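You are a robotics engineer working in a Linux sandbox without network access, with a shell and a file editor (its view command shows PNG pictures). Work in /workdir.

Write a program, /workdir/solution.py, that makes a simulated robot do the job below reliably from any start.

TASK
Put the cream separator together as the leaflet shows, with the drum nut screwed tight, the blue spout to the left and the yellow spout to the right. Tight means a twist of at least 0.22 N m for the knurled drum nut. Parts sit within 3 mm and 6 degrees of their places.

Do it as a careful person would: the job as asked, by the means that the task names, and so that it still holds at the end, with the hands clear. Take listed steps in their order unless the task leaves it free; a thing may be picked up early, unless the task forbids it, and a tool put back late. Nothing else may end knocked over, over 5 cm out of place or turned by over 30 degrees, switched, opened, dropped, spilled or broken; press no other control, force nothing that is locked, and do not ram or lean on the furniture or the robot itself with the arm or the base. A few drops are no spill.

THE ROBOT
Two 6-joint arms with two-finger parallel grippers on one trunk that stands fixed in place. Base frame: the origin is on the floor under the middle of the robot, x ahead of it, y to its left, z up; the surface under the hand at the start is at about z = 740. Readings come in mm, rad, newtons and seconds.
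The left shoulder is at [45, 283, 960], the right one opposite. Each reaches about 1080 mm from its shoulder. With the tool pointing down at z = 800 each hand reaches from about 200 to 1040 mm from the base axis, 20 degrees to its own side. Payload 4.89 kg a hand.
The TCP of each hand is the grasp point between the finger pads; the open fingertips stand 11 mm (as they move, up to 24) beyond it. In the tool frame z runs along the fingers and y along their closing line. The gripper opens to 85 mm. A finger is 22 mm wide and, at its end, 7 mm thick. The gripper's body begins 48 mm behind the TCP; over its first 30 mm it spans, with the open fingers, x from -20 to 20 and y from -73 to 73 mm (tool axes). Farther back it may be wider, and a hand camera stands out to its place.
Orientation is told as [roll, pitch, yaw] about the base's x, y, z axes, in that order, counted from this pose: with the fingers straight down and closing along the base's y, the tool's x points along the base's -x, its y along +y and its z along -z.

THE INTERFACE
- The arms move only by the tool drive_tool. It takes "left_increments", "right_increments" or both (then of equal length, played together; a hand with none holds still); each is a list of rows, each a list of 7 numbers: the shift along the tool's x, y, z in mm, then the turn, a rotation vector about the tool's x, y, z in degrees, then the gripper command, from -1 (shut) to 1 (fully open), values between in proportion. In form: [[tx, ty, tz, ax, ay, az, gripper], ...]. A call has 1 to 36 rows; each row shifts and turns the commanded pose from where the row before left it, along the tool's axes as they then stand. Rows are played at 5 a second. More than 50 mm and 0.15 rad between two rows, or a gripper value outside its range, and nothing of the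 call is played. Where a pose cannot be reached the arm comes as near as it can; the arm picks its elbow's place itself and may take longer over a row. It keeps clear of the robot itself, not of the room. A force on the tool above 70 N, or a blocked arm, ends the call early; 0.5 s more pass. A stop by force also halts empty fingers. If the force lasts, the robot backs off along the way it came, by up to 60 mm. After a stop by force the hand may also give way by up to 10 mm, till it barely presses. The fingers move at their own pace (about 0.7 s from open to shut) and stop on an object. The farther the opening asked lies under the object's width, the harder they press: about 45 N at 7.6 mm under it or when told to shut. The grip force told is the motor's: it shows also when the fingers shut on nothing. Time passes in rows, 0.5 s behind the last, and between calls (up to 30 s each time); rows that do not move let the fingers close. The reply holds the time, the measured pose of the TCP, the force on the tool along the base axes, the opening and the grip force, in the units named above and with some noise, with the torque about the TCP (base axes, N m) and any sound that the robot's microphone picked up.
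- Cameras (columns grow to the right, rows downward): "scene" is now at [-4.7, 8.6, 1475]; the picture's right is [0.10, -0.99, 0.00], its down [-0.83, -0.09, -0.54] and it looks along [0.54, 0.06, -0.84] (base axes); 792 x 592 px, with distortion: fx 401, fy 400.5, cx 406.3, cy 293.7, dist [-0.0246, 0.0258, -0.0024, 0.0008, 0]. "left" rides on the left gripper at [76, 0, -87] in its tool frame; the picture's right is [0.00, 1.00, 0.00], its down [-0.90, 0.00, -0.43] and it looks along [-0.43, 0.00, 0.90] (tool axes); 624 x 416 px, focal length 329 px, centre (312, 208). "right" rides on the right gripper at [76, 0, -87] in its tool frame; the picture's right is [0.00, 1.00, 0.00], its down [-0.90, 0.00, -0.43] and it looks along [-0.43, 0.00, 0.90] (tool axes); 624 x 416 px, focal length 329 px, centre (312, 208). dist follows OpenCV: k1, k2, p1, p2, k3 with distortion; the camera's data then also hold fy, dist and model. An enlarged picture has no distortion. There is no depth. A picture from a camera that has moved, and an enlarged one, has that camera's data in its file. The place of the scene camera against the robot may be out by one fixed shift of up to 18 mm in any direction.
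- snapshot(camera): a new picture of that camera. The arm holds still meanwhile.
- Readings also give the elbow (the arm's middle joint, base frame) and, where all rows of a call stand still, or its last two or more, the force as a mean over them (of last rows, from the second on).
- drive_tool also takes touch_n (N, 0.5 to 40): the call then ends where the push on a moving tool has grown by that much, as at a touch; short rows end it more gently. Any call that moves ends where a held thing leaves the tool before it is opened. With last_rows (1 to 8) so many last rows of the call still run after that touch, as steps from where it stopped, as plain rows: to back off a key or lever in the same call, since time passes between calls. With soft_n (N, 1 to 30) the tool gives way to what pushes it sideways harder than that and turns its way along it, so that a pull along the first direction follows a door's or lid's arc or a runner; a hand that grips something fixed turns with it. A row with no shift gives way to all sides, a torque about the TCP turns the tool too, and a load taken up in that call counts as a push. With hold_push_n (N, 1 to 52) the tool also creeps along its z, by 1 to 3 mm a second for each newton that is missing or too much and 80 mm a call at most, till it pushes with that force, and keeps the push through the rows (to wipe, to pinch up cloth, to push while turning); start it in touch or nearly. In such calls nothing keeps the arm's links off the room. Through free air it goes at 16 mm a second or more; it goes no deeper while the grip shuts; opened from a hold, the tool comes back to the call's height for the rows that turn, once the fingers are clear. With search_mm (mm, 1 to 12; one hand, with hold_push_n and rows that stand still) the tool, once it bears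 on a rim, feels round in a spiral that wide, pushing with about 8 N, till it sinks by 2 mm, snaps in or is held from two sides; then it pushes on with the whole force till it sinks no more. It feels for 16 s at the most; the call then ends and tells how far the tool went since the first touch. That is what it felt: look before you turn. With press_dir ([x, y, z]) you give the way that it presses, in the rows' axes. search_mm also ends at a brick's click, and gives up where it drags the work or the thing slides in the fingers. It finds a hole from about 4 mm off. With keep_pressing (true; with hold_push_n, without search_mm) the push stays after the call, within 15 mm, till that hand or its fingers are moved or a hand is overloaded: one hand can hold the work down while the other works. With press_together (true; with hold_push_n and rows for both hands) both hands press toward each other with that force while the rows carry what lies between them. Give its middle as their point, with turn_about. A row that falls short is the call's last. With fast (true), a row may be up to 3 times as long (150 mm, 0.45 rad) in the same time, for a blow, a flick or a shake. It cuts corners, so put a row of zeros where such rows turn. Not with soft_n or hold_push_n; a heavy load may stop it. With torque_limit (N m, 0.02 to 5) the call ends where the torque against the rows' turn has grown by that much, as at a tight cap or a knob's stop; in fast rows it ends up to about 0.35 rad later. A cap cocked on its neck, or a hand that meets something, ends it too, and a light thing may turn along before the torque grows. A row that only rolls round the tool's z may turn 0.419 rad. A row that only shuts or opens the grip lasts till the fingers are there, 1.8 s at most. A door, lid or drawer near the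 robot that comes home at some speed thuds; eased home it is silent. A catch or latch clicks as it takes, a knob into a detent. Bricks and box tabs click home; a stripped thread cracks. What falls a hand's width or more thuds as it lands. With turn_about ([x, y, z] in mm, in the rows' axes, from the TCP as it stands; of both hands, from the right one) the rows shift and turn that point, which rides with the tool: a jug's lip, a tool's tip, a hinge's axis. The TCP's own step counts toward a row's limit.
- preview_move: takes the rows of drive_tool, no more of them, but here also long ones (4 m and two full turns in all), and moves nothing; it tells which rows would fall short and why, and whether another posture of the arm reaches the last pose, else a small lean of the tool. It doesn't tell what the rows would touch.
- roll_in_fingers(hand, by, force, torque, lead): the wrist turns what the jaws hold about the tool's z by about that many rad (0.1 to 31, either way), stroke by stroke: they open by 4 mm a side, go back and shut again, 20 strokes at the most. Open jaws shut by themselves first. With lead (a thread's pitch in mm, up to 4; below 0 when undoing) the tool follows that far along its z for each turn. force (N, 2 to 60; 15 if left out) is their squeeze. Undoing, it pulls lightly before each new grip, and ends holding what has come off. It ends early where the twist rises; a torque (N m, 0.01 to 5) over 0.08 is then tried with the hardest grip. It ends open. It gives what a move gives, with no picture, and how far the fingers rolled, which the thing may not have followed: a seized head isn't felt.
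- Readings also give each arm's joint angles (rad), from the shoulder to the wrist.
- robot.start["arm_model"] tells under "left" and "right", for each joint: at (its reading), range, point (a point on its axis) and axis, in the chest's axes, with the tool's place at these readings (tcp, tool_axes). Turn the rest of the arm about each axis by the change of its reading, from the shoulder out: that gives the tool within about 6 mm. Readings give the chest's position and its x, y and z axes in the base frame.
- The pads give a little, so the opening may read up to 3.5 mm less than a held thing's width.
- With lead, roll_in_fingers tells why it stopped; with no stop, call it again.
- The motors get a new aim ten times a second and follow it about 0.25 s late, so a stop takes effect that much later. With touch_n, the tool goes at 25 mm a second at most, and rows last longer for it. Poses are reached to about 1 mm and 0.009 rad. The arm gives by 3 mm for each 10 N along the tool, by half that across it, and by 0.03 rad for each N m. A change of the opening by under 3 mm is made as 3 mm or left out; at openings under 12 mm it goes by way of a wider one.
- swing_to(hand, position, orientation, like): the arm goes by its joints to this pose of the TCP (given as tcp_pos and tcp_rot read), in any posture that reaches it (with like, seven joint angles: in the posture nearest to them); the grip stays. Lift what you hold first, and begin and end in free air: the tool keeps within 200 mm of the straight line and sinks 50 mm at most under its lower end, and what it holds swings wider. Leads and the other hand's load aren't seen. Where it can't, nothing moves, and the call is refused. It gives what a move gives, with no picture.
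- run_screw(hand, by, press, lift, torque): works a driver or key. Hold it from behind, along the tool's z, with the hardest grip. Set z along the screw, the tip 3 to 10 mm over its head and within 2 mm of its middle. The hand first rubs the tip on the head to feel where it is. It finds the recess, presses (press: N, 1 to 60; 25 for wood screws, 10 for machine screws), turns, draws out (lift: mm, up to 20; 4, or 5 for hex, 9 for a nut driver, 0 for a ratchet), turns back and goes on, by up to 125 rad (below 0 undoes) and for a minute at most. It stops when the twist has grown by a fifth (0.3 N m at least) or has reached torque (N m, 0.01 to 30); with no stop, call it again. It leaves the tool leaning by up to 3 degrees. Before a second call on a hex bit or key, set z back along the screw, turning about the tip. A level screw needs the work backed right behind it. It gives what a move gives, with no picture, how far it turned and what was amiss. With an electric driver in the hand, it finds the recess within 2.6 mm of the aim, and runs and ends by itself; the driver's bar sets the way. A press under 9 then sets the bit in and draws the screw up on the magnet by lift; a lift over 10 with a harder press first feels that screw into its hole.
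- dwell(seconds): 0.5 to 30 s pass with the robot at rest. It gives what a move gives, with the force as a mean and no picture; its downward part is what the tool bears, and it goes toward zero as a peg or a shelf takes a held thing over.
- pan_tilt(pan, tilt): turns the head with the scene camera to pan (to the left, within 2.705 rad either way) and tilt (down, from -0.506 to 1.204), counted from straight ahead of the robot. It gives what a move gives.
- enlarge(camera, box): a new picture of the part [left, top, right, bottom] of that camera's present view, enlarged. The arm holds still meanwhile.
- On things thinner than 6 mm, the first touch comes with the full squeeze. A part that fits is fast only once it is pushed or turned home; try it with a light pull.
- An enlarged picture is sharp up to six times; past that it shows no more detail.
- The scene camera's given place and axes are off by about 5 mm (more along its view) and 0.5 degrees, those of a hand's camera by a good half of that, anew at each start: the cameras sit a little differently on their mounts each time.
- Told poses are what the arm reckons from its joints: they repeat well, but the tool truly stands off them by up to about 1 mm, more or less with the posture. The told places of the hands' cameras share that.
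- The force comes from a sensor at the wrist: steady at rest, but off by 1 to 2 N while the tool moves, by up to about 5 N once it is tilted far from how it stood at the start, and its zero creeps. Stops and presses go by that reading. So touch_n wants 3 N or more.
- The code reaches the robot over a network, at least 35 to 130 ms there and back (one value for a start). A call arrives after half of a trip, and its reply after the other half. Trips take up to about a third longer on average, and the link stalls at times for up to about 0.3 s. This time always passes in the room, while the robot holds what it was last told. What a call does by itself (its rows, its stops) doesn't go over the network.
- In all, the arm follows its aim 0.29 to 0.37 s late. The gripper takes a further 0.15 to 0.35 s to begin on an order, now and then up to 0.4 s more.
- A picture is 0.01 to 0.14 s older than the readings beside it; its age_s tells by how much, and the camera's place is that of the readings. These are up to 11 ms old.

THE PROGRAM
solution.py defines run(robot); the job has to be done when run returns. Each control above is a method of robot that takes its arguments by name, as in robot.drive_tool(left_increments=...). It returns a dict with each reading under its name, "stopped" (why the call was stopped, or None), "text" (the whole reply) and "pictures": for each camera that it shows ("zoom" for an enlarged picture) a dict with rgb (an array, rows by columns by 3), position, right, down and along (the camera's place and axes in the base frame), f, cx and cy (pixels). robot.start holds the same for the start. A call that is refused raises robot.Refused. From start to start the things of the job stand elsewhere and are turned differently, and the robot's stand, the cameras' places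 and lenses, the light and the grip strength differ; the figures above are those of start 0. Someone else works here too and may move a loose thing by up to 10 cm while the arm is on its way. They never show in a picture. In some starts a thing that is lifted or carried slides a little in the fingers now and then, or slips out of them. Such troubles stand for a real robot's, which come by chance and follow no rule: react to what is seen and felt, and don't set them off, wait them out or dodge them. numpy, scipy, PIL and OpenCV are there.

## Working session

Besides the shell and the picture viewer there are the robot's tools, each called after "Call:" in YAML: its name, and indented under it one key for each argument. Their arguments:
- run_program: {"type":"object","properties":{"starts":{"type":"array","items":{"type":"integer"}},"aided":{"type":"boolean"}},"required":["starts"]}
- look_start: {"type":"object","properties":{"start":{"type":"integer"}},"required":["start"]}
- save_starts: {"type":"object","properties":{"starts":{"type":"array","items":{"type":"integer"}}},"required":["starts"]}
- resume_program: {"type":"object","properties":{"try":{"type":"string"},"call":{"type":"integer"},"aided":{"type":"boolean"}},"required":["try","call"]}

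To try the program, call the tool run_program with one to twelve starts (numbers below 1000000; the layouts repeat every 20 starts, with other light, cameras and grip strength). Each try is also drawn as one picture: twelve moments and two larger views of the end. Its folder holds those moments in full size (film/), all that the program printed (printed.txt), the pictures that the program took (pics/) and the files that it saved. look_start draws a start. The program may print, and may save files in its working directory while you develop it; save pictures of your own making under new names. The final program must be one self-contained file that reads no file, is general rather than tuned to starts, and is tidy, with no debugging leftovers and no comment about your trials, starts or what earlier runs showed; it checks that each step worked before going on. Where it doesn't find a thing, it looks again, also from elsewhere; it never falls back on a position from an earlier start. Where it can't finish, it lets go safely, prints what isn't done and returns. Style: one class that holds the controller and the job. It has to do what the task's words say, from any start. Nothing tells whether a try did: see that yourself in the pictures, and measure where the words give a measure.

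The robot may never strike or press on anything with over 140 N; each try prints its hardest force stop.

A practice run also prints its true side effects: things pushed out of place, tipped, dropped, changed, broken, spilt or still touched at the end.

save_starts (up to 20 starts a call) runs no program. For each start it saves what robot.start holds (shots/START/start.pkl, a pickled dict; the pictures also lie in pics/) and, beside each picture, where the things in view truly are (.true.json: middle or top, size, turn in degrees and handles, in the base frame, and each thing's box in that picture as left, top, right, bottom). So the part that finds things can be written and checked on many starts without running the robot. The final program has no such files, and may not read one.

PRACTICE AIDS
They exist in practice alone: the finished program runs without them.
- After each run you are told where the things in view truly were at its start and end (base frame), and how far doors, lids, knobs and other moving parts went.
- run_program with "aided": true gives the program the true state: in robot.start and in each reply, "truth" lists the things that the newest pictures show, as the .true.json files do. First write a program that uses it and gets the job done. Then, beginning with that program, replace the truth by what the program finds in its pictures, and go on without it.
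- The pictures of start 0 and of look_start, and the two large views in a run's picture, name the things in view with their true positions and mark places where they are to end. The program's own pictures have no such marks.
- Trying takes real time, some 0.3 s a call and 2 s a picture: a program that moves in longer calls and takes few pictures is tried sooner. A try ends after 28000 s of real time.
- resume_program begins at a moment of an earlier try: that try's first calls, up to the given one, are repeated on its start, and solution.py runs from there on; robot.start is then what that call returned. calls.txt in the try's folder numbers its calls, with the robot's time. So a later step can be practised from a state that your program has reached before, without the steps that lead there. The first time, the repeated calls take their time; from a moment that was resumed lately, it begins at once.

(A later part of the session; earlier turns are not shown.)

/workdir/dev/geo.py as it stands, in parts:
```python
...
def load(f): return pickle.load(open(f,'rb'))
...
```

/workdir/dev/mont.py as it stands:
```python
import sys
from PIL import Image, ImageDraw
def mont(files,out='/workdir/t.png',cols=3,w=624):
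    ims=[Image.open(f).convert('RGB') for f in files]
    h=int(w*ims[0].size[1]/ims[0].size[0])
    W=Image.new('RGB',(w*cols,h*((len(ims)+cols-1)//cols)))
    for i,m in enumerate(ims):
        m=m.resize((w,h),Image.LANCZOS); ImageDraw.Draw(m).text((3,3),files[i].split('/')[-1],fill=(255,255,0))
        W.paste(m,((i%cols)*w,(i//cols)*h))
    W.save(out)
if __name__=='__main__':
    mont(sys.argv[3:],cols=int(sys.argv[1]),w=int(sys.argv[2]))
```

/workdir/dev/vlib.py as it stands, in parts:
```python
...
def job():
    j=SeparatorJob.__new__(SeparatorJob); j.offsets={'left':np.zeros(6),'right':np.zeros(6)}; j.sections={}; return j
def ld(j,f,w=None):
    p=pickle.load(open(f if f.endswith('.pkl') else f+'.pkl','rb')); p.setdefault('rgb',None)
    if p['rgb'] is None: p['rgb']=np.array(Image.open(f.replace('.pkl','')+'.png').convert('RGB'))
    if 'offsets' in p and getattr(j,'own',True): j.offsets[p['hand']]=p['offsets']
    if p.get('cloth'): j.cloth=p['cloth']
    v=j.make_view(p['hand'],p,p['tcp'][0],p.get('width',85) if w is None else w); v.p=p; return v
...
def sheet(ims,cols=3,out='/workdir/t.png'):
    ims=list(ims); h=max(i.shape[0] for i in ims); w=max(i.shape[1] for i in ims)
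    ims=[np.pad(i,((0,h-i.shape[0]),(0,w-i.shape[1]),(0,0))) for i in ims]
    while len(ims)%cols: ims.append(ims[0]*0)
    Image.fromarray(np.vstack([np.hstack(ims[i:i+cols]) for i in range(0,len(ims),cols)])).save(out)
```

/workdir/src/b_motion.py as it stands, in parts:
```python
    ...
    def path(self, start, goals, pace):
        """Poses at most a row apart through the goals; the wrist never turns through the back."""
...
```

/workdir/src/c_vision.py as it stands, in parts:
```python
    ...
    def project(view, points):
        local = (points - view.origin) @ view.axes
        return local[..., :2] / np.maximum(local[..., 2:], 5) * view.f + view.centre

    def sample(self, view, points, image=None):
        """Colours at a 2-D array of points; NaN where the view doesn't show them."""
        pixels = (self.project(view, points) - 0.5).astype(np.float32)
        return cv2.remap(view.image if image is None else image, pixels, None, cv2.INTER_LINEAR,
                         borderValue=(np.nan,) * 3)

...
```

View /workdir/runs/022_start5/film.png

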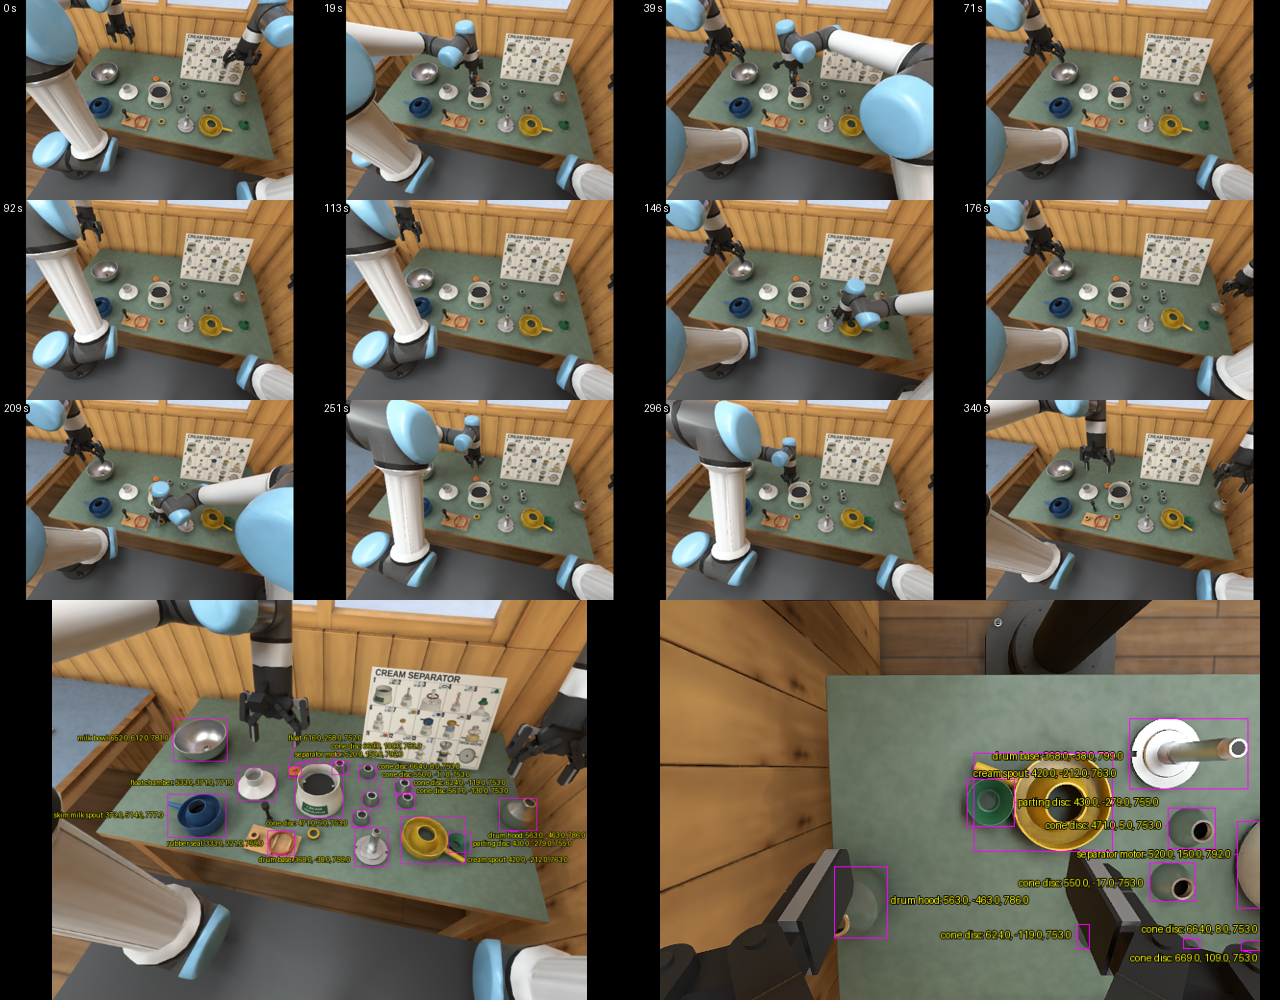

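```bash
cd /workdir/runs/022_start5 && ls film && python3 ../../dev/mont.py 2 790 film/07*.png film/06*.png; python3 - <<'EOF'
import pickle,glob,numpy as np
np.set_printoptions(suppress=True,precision=1)
for f in sorted(glob.glob('v03[1-5]*.pkl')):
    p=pickle.load(open(f,'rb')); print(f,p['hand'],p['tcp'][0])
EOF
```

```text
00_0s.png
01_19s.png
02_39s.png
03_71s.png
04_92s.png
05_113s.png
06_146s.png
07_176s.png
08_209s.png
09_251s.png
10_296s.png
11_340s.png
v031_locate_hood.pkl right [ 605.6 -350.3  941.4]
v032_gauge_hood.pkl right [ 606.  -349.5  846.6]
v033_locate_parting-disc.pkl right [ 434.6 -372.8  879.8]
v034_gauge_parting-disc.pkl right [ 436.2 -372.9  786.2]
v035_locate_nut.pkl right [357.3 102.3 864.6]
```

View /workdir/t.png

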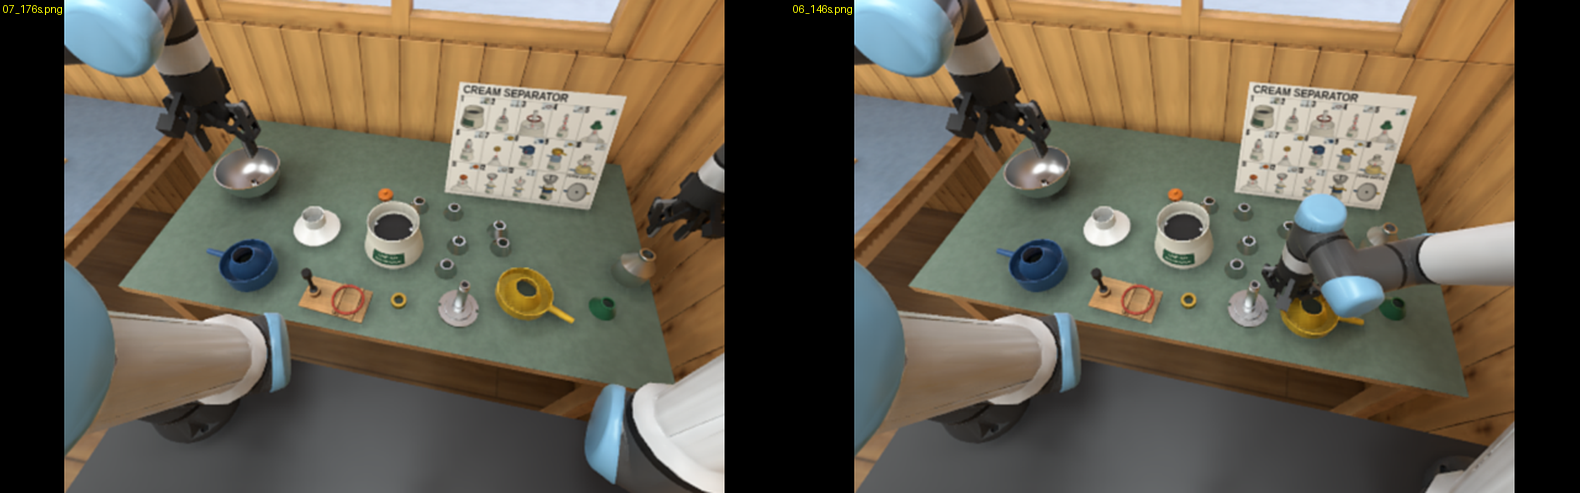

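```bash
cd /workdir && cat > dev/t21.py <<'EOF'
import sys; sys.path.insert(0,'dev')
from vlib import *
j=job(); ims=[]
for run in sys.argv[1:]:
    vs=[ld(j,f) for f in sorted(glob.glob(f'runs/{run}/v00*survey*.pkl'))[:8]]
    for z in (0,740):
        xs,ys=np.arange(1100,-100,-4.),np.arange(1100,-1100,-4.)
        plane=np.stack(np.broadcast_arrays(xs[:,None],ys[None],float(z)),-1)
        a=[j.sample(v,plane) for v in vs]
        im=np.nan_to_num(a[7]); 
        for k in (5,1,0,2): im=np.where(im.sum(-1,keepdims=True)==0,np.nan_to_num(a[k]),im)
        im=im.astype(np.uint8).copy()
        for y in range(-1000,1001,100):
            c=int((1100-y)/4); cv2.line(im,(c,0),(c,12 if y%500 else 25),(255,255,0),1)
        for x in range(0,1001,100):
            c=int((1100-x)/4); cv2.line(im,(0,c),(12 if x%500 else 25,c),(255,255,0),1)
        ims.append(im)
sheet(ims,2)
EOF
python3 dev/t21.py 022_start5 019_start4 019_start8; python3 - <<'EOF'
import pickle,numpy as np
np.set_printoptions(suppress=True,precision=2)
s=pickle.load(open('/workdir/shots/5/start.pkl','rb'))
print(s['arm_model']['right'])
EOF
```

```text
{'at': [0.12497, 0.12549, 0.0, 1.71601, 1.84097, 1.5708, 0.12514], 'range': [[-2.96706, 2.96706], [-1.65806, 1.95477], [0.0, 0.0], [0.03491, 2.86234], [-1.15192, 4.76475], [-2.96706, 2.96706], [-3.05433, 3.05433]], 'point': [[60.0, -420.0, 0.0], [42.8, -283.1, 0.0], [42.8, -283.1, 0.0], [111.9, -406.4, 421.7], [486.7, -359.4, 316.8], [470.9, -233.3, 316.8], [570.0, -220.9, 216.7]], 'axis': [[0.0, 0.0, 1.0], [-0.1246, 0.9922, 0.0], [0.0, 0.0, 0.0], [-0.1246, 0.9922, 0.0], [0.1246, -0.9922, 0.0], [-0.9922, -0.1246, 0.0007], [-0.0007, -0.0001, -1.0]], 'slides': [False, False, False, False, False, False, False], 'tcp': [569.9, -220.9, 74.7], 'tool_axes': [[-1.0, 0.0002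, 0.0007], [0.0002, 1.0, -0.0001], [-0.0007, -0.0001, -1.0]]}
```

View /workdir/t.png

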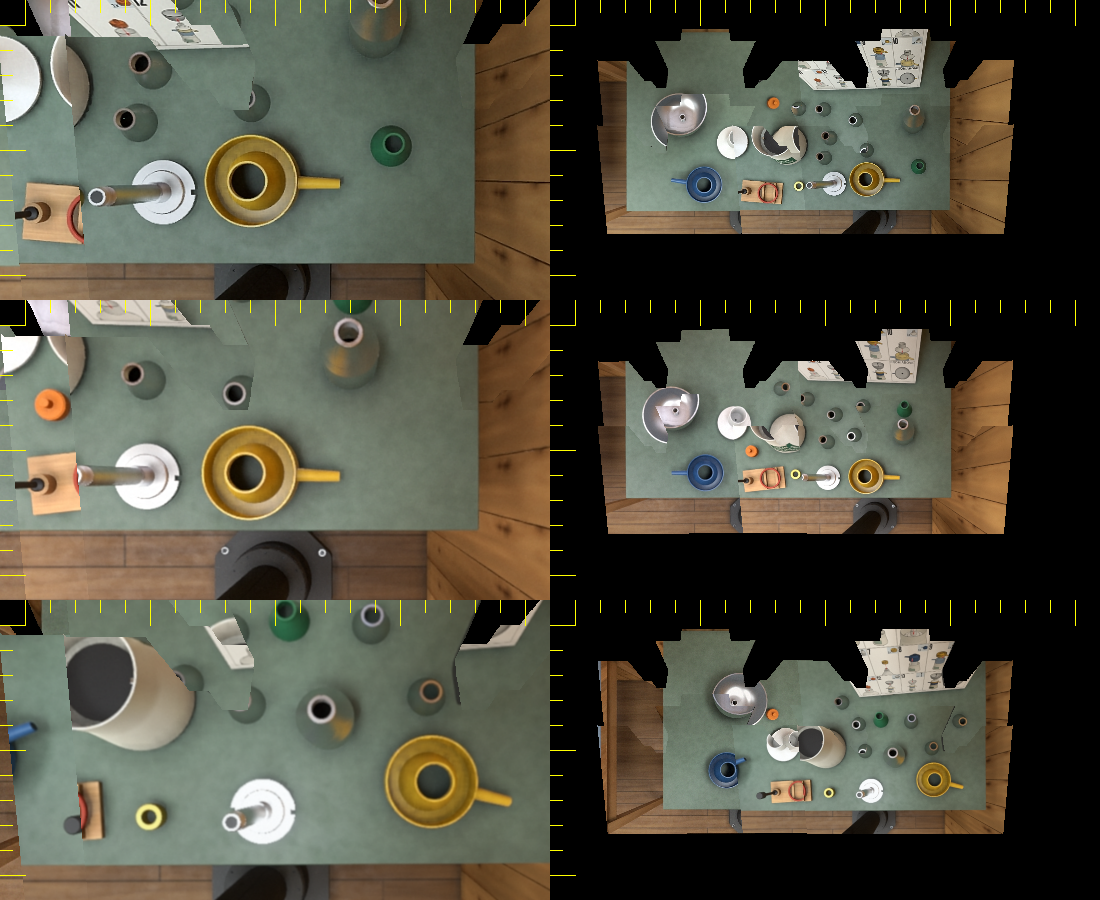

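```bash
cd /workdir
cd runs/022_start0 && ls v*_.png | tr '\n' ' '; python3 - <<'EOF'
import pickle,glob,numpy as np
from PIL import Image
import sys; sys.path.insert(0,'/workdir/dev')
from vlib import *
j=job(); ims=[]
for f in sorted(glob.glob('v*_.pkl')):
    if 'survey' in f or 'motor' in f: continue
    v=ld(j,f)
    for t in v.p['truth']:
        if t['tilt']>10 and t['name']!='leaflet':
            u=j.project(v,np.array(t['centre'],float)); 
            if np.hypot(*(u-[312,170]))<110:
                print(f,t['name'],t['centre'],t['tilt']); r=int(max(t['size'])*.55*329/np.linalg.norm(v.origin-t['centre']))+12
                ims.append(cv2.resize(cv2.getRectSubPix(v.p['rgb'],(2*r,2*r),tuple(u)),(300,300),interpolation=cv2.INTER_CUBIC))
sheet(ims[:10],5)
EOF
```

```text
v001_survey_.png v002_survey_.png v003_survey_.png v004_survey_.png v005_survey_.png v006_survey_.png v007_survey_.png v008_survey_.png v009_find_motor_.png v010_find_motor_.png v011_find_motor_.png v012_find_motor_.png v013_find_motor_.png v014_find_motor_.png v015_find_motor_.png v016_find_motor_.png v017_find_motor_.png v018_find_motor_.png v021_.png v024_.png v027_.png v030_.png v033_.png v036_.png v043_.png v046_.png v049_.png v052_.png v055_.png v058_.png v061_.png v064_.png v067_.png v070_.png v073_.png v076_.png v081_.png v084_.png v087_survey_.png v088_survey_.png v089_survey_.png v090_survey_.png v091_survey_.png v092_survey_.png v093_survey_.png v094_survey_.png v033_.pkl cream spout [356.0, -242.0, 763.0] 180
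v052_.pkl cone disc [586.0, -463.0, 753.0] 180
v055_.pkl cone disc [586.0, -463.0, 753.0] 180
v061_.pkl cone disc [556.0, -352.0, 765.0] 23
v067_.pkl cone disc [556.0, -352.0, 765.0] 23
v084_.pkl float [459.0, 382.0, 762.0] 90
```

View /workdir/t.png

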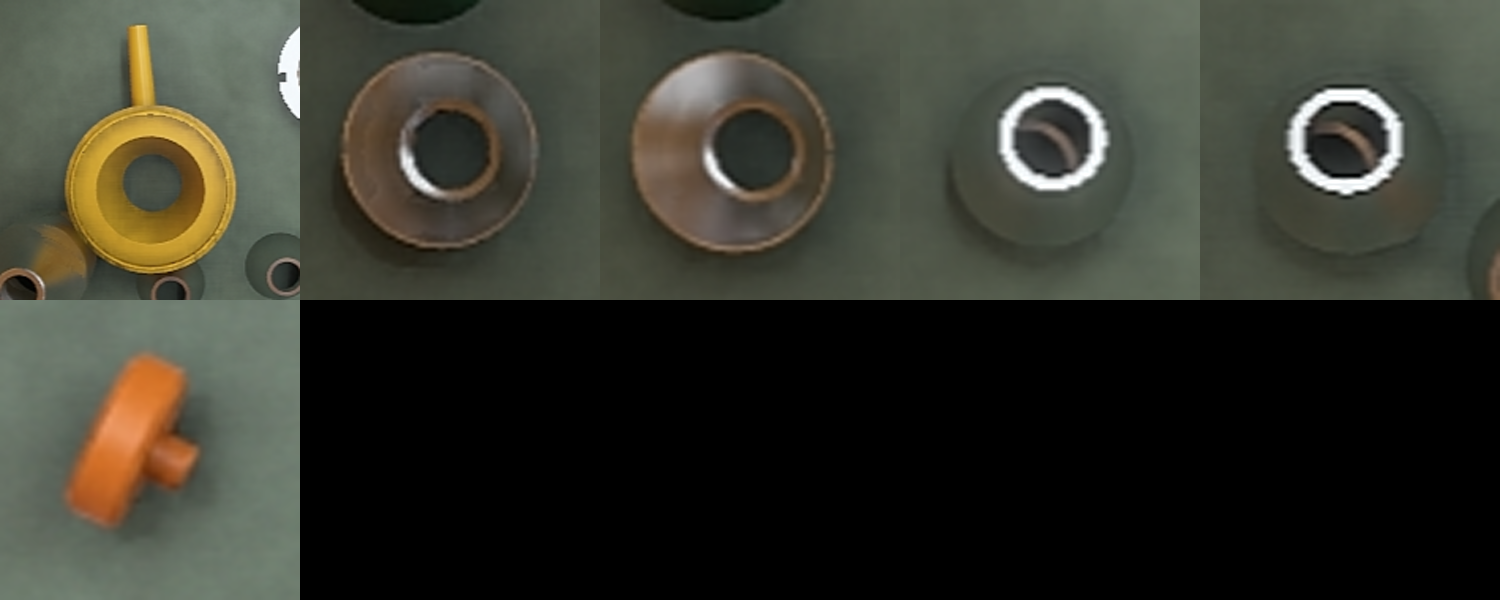

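```bash
cd /workdir && ls && wc -l src/*.py && cat src/a_head.py src/b_motion.py
```

```text
__pycache__
dev
pics
runs
shots
solution.py
src
start0
t.png
t0.png
t1.png
  146 src/a_head.py
  198 src/b_motion.py
  191 src/c_vision.py
  151 src/d_scene.py
  510 src/e_job.py
 1196 total
"""Assembles a cream separator with two arms, guided by the hand cameras and by touch.

Every part is a body of revolution. Its pose is the middle of its foot (pos) and a rotation (rot)
whose z is the part's axis and whose x points along its tube, notches or lugs. Lengths are in mm,
angles in degrees.
"""
from itertools import product
from types import SimpleNamespace as Record

import cv2
import numpy as np
from scipy.ndimage import gaussian_filter, gaussian_filter1d, label, maximum_filter
from scipy.optimize import least_squares
from scipy.spatial.transform import Rotation

TABLE = 740.0
UP = np.array([0.0, 0.0, 1.0])
LEVEL = np.eye(3)
TOOL_DOWN = np.diag([-1.0, 1.0, -1.0])
CAMERA_PLACE = np.array([76.0, 0.0, -86.5])
CAMERA_AXES = np.array([[0, 1, 0], [-0.9026, 0, -0.4305], [-0.4305, 0, 0.9026]]).T
PICTURE = np.array([624, 416])
SIDE = {'left': 1, 'right': -1}
NEAR = (2, 2, 1, 0, 0, 0)

# Colours against the table's, as logarithms (brightness, red over green, blue over green),
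# and how far each may stray.
COLOURS = {
    'white': ((0.6, 0.07, 0.12), (0.22, 0.12, 0.15)),
    'paper': ((0.5, 0.1, 0.08), (0.2, 0.13, 0.17)),
    'dark': ((-0.8, 0.05, 0.12), (0.35, 0.15, 0.2)),
    'steel': ((0.1, 0.08, 0.05), (0.6, 0.16, 0.25)),
    'blue': ((-0.55, -0.45, 0.55), (0.4, 0.2, 0.2)),
    'yellow': ((-0.2, 0.3, -1.1), (0.45, 0.15, 0.4)),
    'brass': ((0.2, 0.25, -0.6), (0.5, 0.2, 0.5)),
    'orange': ((0.1, 0.65, -0.5), (0.4, 0.2, 0.3)),
    'red': ((0.0, 0.8, -0.05), (0.4, 0.2, 0.2)),
    'green': ((-0.6, -0.6, -0.2), (0.4, 0.17, 0.17)),
}

# body: the outline of the half section as (radius, height). rings: its edges that a picture shows.
# tints: rings of known colour. bar: (radius, height, half width) along the tube, lugs or notches.
# rests: the heights over the table at which it may lie. plain: how well its rings match in a good
# picture. The most distinct parts come first.
PARTS = {
    'motor': Record(
        body=[(0, 0), (77, 0), (77, 22), (63.7, 72), (63.7, 104), (61.3, 104), (61.3, 66),
              (48.7, 66), (48.7, 74), (0, 74)],
        rings=[(63.5, 104), (61.3, 104), (48.5, 74)], tints=[(30, 74, 'dark')],
        bar=[(43, 80, 3.3), (44.5, 80, 3.3), (46, 80, 3.3)], rests=[0], plain=0.85),
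    'bowl': Record(
        body=[(0, 0), (25, 0), (25, 7), (65, 22), (85, 50), (91, 82), (87.5, 82), (82, 50),
              (63, 25), (25, 10), (10.7, 10), (10.7, 26.5), (8.6, 26.5), (8.6, 3), (0, 3)],
        rings=[(91.1, 82), (87.6, 82), (10.8, 26.5), (8.5, 26.5)], tints=[(63, 25, 'steel')],
        bar=[], rests=[0], plain=0.85),
    'blue spout': Record(
        body=[(0, 0), (61, 0), (63.7, 6), (63.7, 52), (61.4, 52), (61.4, 30), (45, 35),
              (26.7, 74), (24.1, 74), (24.1, 5), (0, 5)],
        rings=[(63.5, 52), (61.4, 52), (26.8, 74), (24.2, 74)], tints=[(36, 54, 'blue')],
        bar=[(85, 35.5, 8.6), (100, 33, 7.9), (113, 31, 7.3)], rests=[0], plain=0.85),
    'yellow spout': Record(
        body=[(0, 0), (61, 0), (63.7, 6), (63.7, 32), (61.4, 32), (61.4, 10), (45, 15),
              (26.7, 46), (24.1, 46), (24.1, 5), (0, 5)],
        rings=[(63.5, 32), (61.4, 32), (26.8, 46), (24.2, 46)], tints=[(36, 31, 'yellow')],
        bar=[(85, 16.5, 8.6), (100, 14, 7.9), (113, 12, 7.3)], rests=[0], plain=0.85),
    'chamber': Record(
        body=[(0, 0), (61, 0), (64, 6), (64, 8), (28.5, 30), (28.5, 62), (26.7, 62), (26.7, 33),
              (0, 33)],
        rings=[(63.9, 7.5), (28.7, 62), (26.6, 62)], tints=[(46, 19.5, 'white')],
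        bar=[], rests=[0], plain=0.85),
    'base': Record(
        body=[(0, 0), (47, 0), (47, 8), (32, 8), (32, 11), (14, 11), (12, 30), (12, 116),
              (9.3, 119), (0, 119)],
        rings=[(46.8, 8), (31.9, 11), (9.3, 119), (6.9, 119)], tints=[(40, 8, 'steel')],
        bar=[(43, 8, 4.2), (44.3, 8, 4.2), (45.6, 8, 4.2)], rests=[0], plain=0.75),
    'hood': Record(
        body=[(37, 0), (38.7, 0), (38.7, 51), (17, 80), (17, 91), (15.8, 92), (12.3, 92),
              (12.3, 80), (37, 50)],
        rings=[(15.9, 92), (12.3, 92), (38.6, 51), (38.7, 0.5)], tints=[(28, 66, 'steel')],
        bar=[], rests=[0], plain=0.65),
    'seal': Record(
        body=[(33.7, 0), (37.7, 0), (38.5, 1), (38.5, 5), (37.7, 6), (33.7, 6), (32.8, 5),
              (32.8, 1)],
        rings=[(38.5, 5), (32.8, 5), (38.5, 1), (32.8, 1), (37.7, 6), (33.7, 6)],
        tints=[(35.7, 6, 'red')], bar=[], rests=[16, 0], plain=0.75),
    'float': Record(
        body=[(0, 0), (20, 0), (22, 2), (22, 12.4), (19.8, 14), (6.5, 14), (6.5, 23), (5.6, 24),
              (0, 24)],
        rings=[(21.8, 12), (21.8, 2), (19.8, 14), (5.5, 24)], tints=[(15, 14, 'orange')],
        bar=[], rests=[0], plain=0.85),
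    'parting disc': Record(
        body=[(30, 0), (31, 0), (15.4, 21), (15.4, 30), (12.3, 30), (12.3, 21)],
        rings=[(15.4, 30), (12.3, 30), (30.8, 0.3)], tints=[(23, 11, 'green')],
        bar=[], rests=[0], plain=0.85),
    'disc': Record(
        body=[(28, 0), (29.3, 0), (15.4, 19), (15.4, 27), (12.3, 27), (12.3, 19)],
        rings=[(15.4, 27), (12.3, 27), (28.9, 0.3)], tints=[(22, 10.5, 'steel')],
        bar=[], rests=[0], plain=0.85),
    'nut': Record(
        body=[(11.4, 0), (18.5, 0), (18.5, 13), (17.9, 14), (11.4, 14)],
        rings=[(17.9, 14), (11.4, 14), (18.5, 0.7), (11.4, 0)], tints=[(15, 14, 'brass')],
        bar=[], rests=[0], plain=0.85),
    'stopper': Record(
        body=[(0, 0), (6.3, 0), (7.6, 2.5), (7.6, 17), (11, 17), (11, 20), (5.5, 24), (5.5, 80),
              (11, 82), (11, 98), (9.3, 100), (0, 100)],
        rings=[(10.9, 97.5), (10.9, 82.5), (10.8, 19.5), (7.6, 3)],
        tints=[(6, 100, 'dark'), (8, 22.5, 'dark')], bar=[], rests=[6], plain=0.45),
}

# height: of the fingertips over the part's foot. wall: the radius of the wall that is pinched, or 0
# for a grip across the axis. width, opening, release: the fingers' gap on it, before and after.
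# seat: the height of its foot in the finished separator. on: the part that centres it.
GRIPS = {
    'base': Record(height=84, wall=0, tilts=[0], width=24, opening=46, release=42,
                   seat=74, on='motor'),
    'seal': Record(height=0.6, wall=35.6, tilts=[-45], width=5.5, opening=17, release=13,
                   seat=82, on='base'),
    'disc': Record(height=20.5, wall=0, tilts=[0], width=30.5, opening=48, release=42,
                   seat=86.5, on='base'),
    'parting disc': Record(height=22.5, wall=0, tilts=[0], width=30.5, opening=48, release=42,
                           seat=135, on='base'),
    'hood': Record(height=82.5, wall=0, tilts=[0], width=34, opening=52, release=46,
                   seat=88, on='base'),
    'nut': Record(height=2, wall=0, tilts=[0], width=37.4, opening=54, release=54,
                  seat=180, on='base'),
    'blue spout': Record(height=39, wall=62.5, tilts=[0], width=4, opening=17, release=14,
                         seat=98, on='motor'),
    'yellow spout': Record(height=19, wall=62.5, tilts=[0], width=4, opening=17, release=14,
                           seat=144, on='motor'),
    'chamber': Record(height=42, wall=0, tilts=[0, -15, 15], width=57.5, opening=74, release=70,
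                      seat=170, on='motor'),
    'float': Record(height=16, wall=0, tilts=[0, -12, 12], width=12.8, opening=28, release=17,
                    seat=201, on='chamber'),
    'bowl': Record(height=14, wall=0, tilts=[0], width=21, opening=38, release=34,
                   seat=224, on='motor'),
    'stopper': Record(height=80, wall=0, tilts=[0], width=22, opening=42, release=38,
                      seat=233, on='bowl'),
}
DISC_PITCH = 8.0
NUT_TRAVEL = 6.0
NUT_TORQUE = 0.35
ORDER = ['base', 'seal'] + ['disc'] * 6 + ['parting disc', 'hood', 'nut', 'blue spout',
                                           'yellow spout', 'chamber', 'float', 'bowl', 'stopper']


class SeparatorJob:
    def __init__(self, robot):
        self.robot = robot
        self.state = robot.start
        self.aim = {hand: self.pose(hand) for hand in SIDE}
        self.opening = {hand: 85.0 for hand in SIDE}
        self.offsets = {hand: np.zeros(6) for hand in SIDE}
        self.axis = {hand: np.zeros(2) for hand in SIDE}
        self.cloth = {}
        self.sections = {}
        self.loose = []
        self.stack = []
        self.leaflet = []
        self.board = []
        self.hand = None
        self.load = None
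        self.taken = None
        self.tight = False

    # ------------------------------------------------------------------ moving

    def call(self, control, **arguments):
        reply = getattr(self.robot, control)(**arguments)
        if 'left_tcp_pos' in reply:
            self.state = reply
        return reply

    def pose(self, hand):
        rot = Rotation.from_euler('xyz', self.state[hand + '_tcp_rot']).as_matrix() @ TOOL_DOWN
        return np.array(self.state[hand + '_tcp_pos'], float), rot

    @staticmethod
    def yaw(rot):
        return np.degrees(np.arctan2(-rot[0, 1], rot[1, 1]))

    def path(self, start, goals, pace):
        """Poses at most a row apart through the goals; the wrist never turns through the back."""
        poses = []
        for goal in goals:
            yaws = self.yaw(start[1]), self.yaw(goal[1])
            first, last = self.turn('z', -yaws[0]) @ start[1], self.turn('z', -yaws[1]) @ goal[1]
            swing = Rotation.from_matrix(first.T @ last).as_rotvec()
            angle = np.radians(abs(yaws[1] - yaws[0])) + np.linalg.norm(swing)
            count = int(np.ceil(max(np.linalg.norm(goal[0] - start[0]) / pace, angle / 0.145, 0.5)))
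            for share in np.arange(1, count + 1) / count:
                rot = self.turn('z', np.interp(share, (0, 1), yaws)) @ first
                poses.append((start[0] + share * (goal[0] - start[0]),
                              rot @ Rotation.from_rotvec(share * swing).as_matrix()))
            start = goal
        return poses

    def rows(self, hand, start, poses):
        rows = []
        for pos, rot in poses:
            spin = np.degrees(Rotation.from_matrix(start[1].T @ rot).as_rotvec())
            row = np.r_[(pos - start[0]) @ start[1], spin, self.opening[hand] / 42.5 - 1]
            rows.append(row.tolist())
            start = pos, rot
        return rows

    def drive(self, paths, **options):
        """Plays poses for one or both hands. Tells why it stopped early, or None."""
        length = max(map(len, paths.values()))
        paths = {hand: poses + poses[-1:] * (length - len(poses)) for hand, poses in paths.items()}
        for first in range(0, length, 36):
            pieces = {hand: poses[first:first + 36] for hand, poses in paths.items()}
            rows = {hand + '_increments': self.rows(hand, self.aim[hand], poses)
                    for hand, poses in pieces.items()}
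            stopped = self.call('drive_tool', **rows, **options)['stopped']
            for hand, poses in pieces.items():
                self.aim[hand] = self.pose(hand) if stopped or 'soft_n' in options else poses[-1]
            if stopped:
                return stopped
        return None

    def move(self, goals, pace=45):
        """Moves hands through free air: goals holds a list of poses for each."""
        paths = {hand: self.path(self.aim[hand], poses, pace) + poses[-1:]
                 for hand, poses in goals.items()}
        stopped = self.drive(paths)
        if stopped:
            raise RuntimeError(stopped)
        for hand in goals:
            # The aim is known only by reckoning, so it is drawn toward the readings.
            (aim, aim_rot), (pos, rot) = self.aim[hand], self.pose(hand)
            if np.linalg.norm(pos - aim) > 8:
                self.aim[hand] = pos, rot
                raise RuntimeError(f'the {hand} arm fell short')
            error = Rotation.from_matrix(rot @ aim_rot.T).as_rotvec()
            self.aim[hand] = (aim + 0.4 * (pos - aim),
                              Rotation.from_rotvec(0.4 * error).as_matrix() @ aim_rot)

    def feel(self, hand, pos, rot, gentle=0.0, **options):
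        """Moves until it gets there or touches something; the last stretch (mm) goes gently."""
        way = pos - self.aim[hand][0]
        near = pos - way * min(gentle / max(np.linalg.norm(way), 1e-6), 1), rot
        poses = self.path(self.aim[hand], [near], 5) + self.path(near, [(pos, rot)], 2)
        return self.drive({hand: poses}, touch_n=6, **options)

    def grip(self, hand, opening):
        self.opening[hand] = opening
        self.drive({hand: [self.aim[hand]]})
        return self.state[hand + '_width']

    def reachable(self, hand, goals):
        start, poses = self.aim[hand], []
        for goal in goals:
            leg = self.path(start, [goal], 60)
            poses += leg[::-1][::6][::-1]
            start = goal
        rows = self.rows(hand, self.aim[hand], poses)
        return 'every row is in reach' in self.call('preview_move', **{hand + '_increments': rows})

    # ------------------------------------------------------------------ keeping clear

    def solids(self, thing):
        """A part as upright cylinders: x, y, radius, bottom, top."""
        body = PARTS[thing.name].body
        corners = [(r, z) for r, z in body if not any(q >= r and h > z or q > r and h >= z
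                                                      for q, h in body)]
        x, y, foot = thing.pos
        solids = [(x, y, r, foot, foot + z) for r, z in corners]
        if 'spout' in thing.name:
            for radius, height, _ in PARTS[thing.name].bar:
                x, y, z = thing.pos + thing.rot @ [radius, 0, height]
                solids.append((x, y, 11, z - 10, z + 10))
        return solids

    def obstacles(self, but=None, stack=True):
        things = [t for t in self.loose + (self.stack if stack else []) if t is not but]
        board = [] if but is not None and but.name in ('seal', 'stopper') else self.board
        solids = [solid for thing in things for solid in self.solids(thing)]
        return np.array(solids + self.leaflet + board).reshape(-1, 5)

    def hand_solids(self, hand, pos, rot, opening):
        """The gripper, its camera and the arm's wrist as upright cylinders."""
        gap, tip = opening / 2, self.tip(opening)
        balls = [(x, side * y, z, r) for side in (1, -1) for x, y, z, r in (
            (-6, gap + 4, tip - 6, 6), (6, gap + 4, tip - 6, 6), (0, gap + 5, tip - 26, 12),
            (0, gap + 16, tip - 52, 17), (0, 44 + gap / 4, -68, 18))]
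        balls += [(0, 0, -88, 40), (0, 0, -150, 44), (0, 0, -242, 60), (60, 0, -105, 15),
                  (85, 0, -97, 20), (-48, 0, -102, 24)]
        balls = np.array(balls)
        centres = pos + balls[:, :3] @ rot.T
        wrist = pos - 242 * rot[:, 2]
        out = wrist[:2] - [60, 420 * SIDE[hand]]
        bearing = np.arctan2(out[1], out[0]) + SIDE[hand] * np.arcsin(134 / max(np.hypot(*out), 135))
        across = np.array([-np.sin(bearing), np.cos(bearing), 0])
        inward = np.cross(across, rot[:, 2])
        joint = wrist + 100 * inward / np.linalg.norm(inward)
        centres = np.vstack([centres, joint, joint + 127 * SIDE[hand] * across])
        radii = np.r_[balls[:, 3], 60, 60]
        return np.c_[centres[:, :2], radii, centres[:, 2] - radii, centres[:, 2] + radii]

    def clearance(self, hand, poses, opening, obstacles, held=None):
        """The least gap (mm) between obstacles and a hand, with what it holds, at these poses."""
        moving = [self.hand_solids(hand, pos, rot, opening) for pos, rot in poses]
        if held is not None:
            moving += [self.solids(self.carried(held, pose)) for pose in poses]
        a, b = np.vstack(moving)[:, None], obstacles[None]
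        beside = np.hypot(a[..., 0] - b[..., 0], a[..., 1] - b[..., 1]) - a[..., 2] - b[..., 2]
        over = np.maximum(a[..., 3] - b[..., 4], b[..., 3] - a[..., 4])
        return np.maximum(beside, over).min(initial=1000)

    @staticmethod
    def carried(held, pose):
        """Where a part that is held (its pose in the tool frame) is at a pose of the tool."""
        return Record(name=held.name, pos=pose[0] + pose[1] @ held.pos, rot=pose[1] @ held.rot)

    @staticmethod
    def in_tool(thing, pose):
        return Record(name=thing.name, pos=(thing.pos - pose[0]) @ pose[1], rot=pose[1].T @ thing.rot)

    def route(self, hand, start, goal, held=None):
        """The lowest way over everything between two poses."""
        obstacles = self.obstacles()
        opening = max(self.opening[hand], self.state[hand + '_width'])
        for height in np.arange(min(start[0][2], goal[0][2]), 1300, 12):
            ends = [(np.r_[pos[:2], max(pos[2], height)], rot) for pos, rot in (start, goal)]
            if self.clearance(hand, self.path(ends[0], ends, 20), opening, obstacles, held) > 14:
                break
        way = [end for end, own in zip(ends, (start, goal)) if end[0][2] > own[0][2]]
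        return way + [goal]

    def travel(self, hand, pos, rot, opening=None):
        if opening is not None:
            self.opening[hand] = opening
        self.move({hand: self.route(hand, self.aim[hand], (pos, rot))})

    def park(self, hand):
        pos = np.array([430.0, 430 * SIDE[hand], 1090])
        if np.linalg.norm(self.aim[hand][0] - pos) > 20:
            self.travel(hand, pos, self.tool(), 85)

    def use(self, hand):
        """Takes the other hand out of the way."""
        self.park('right' if hand == 'left' else 'left')
        self.hand = hand
```

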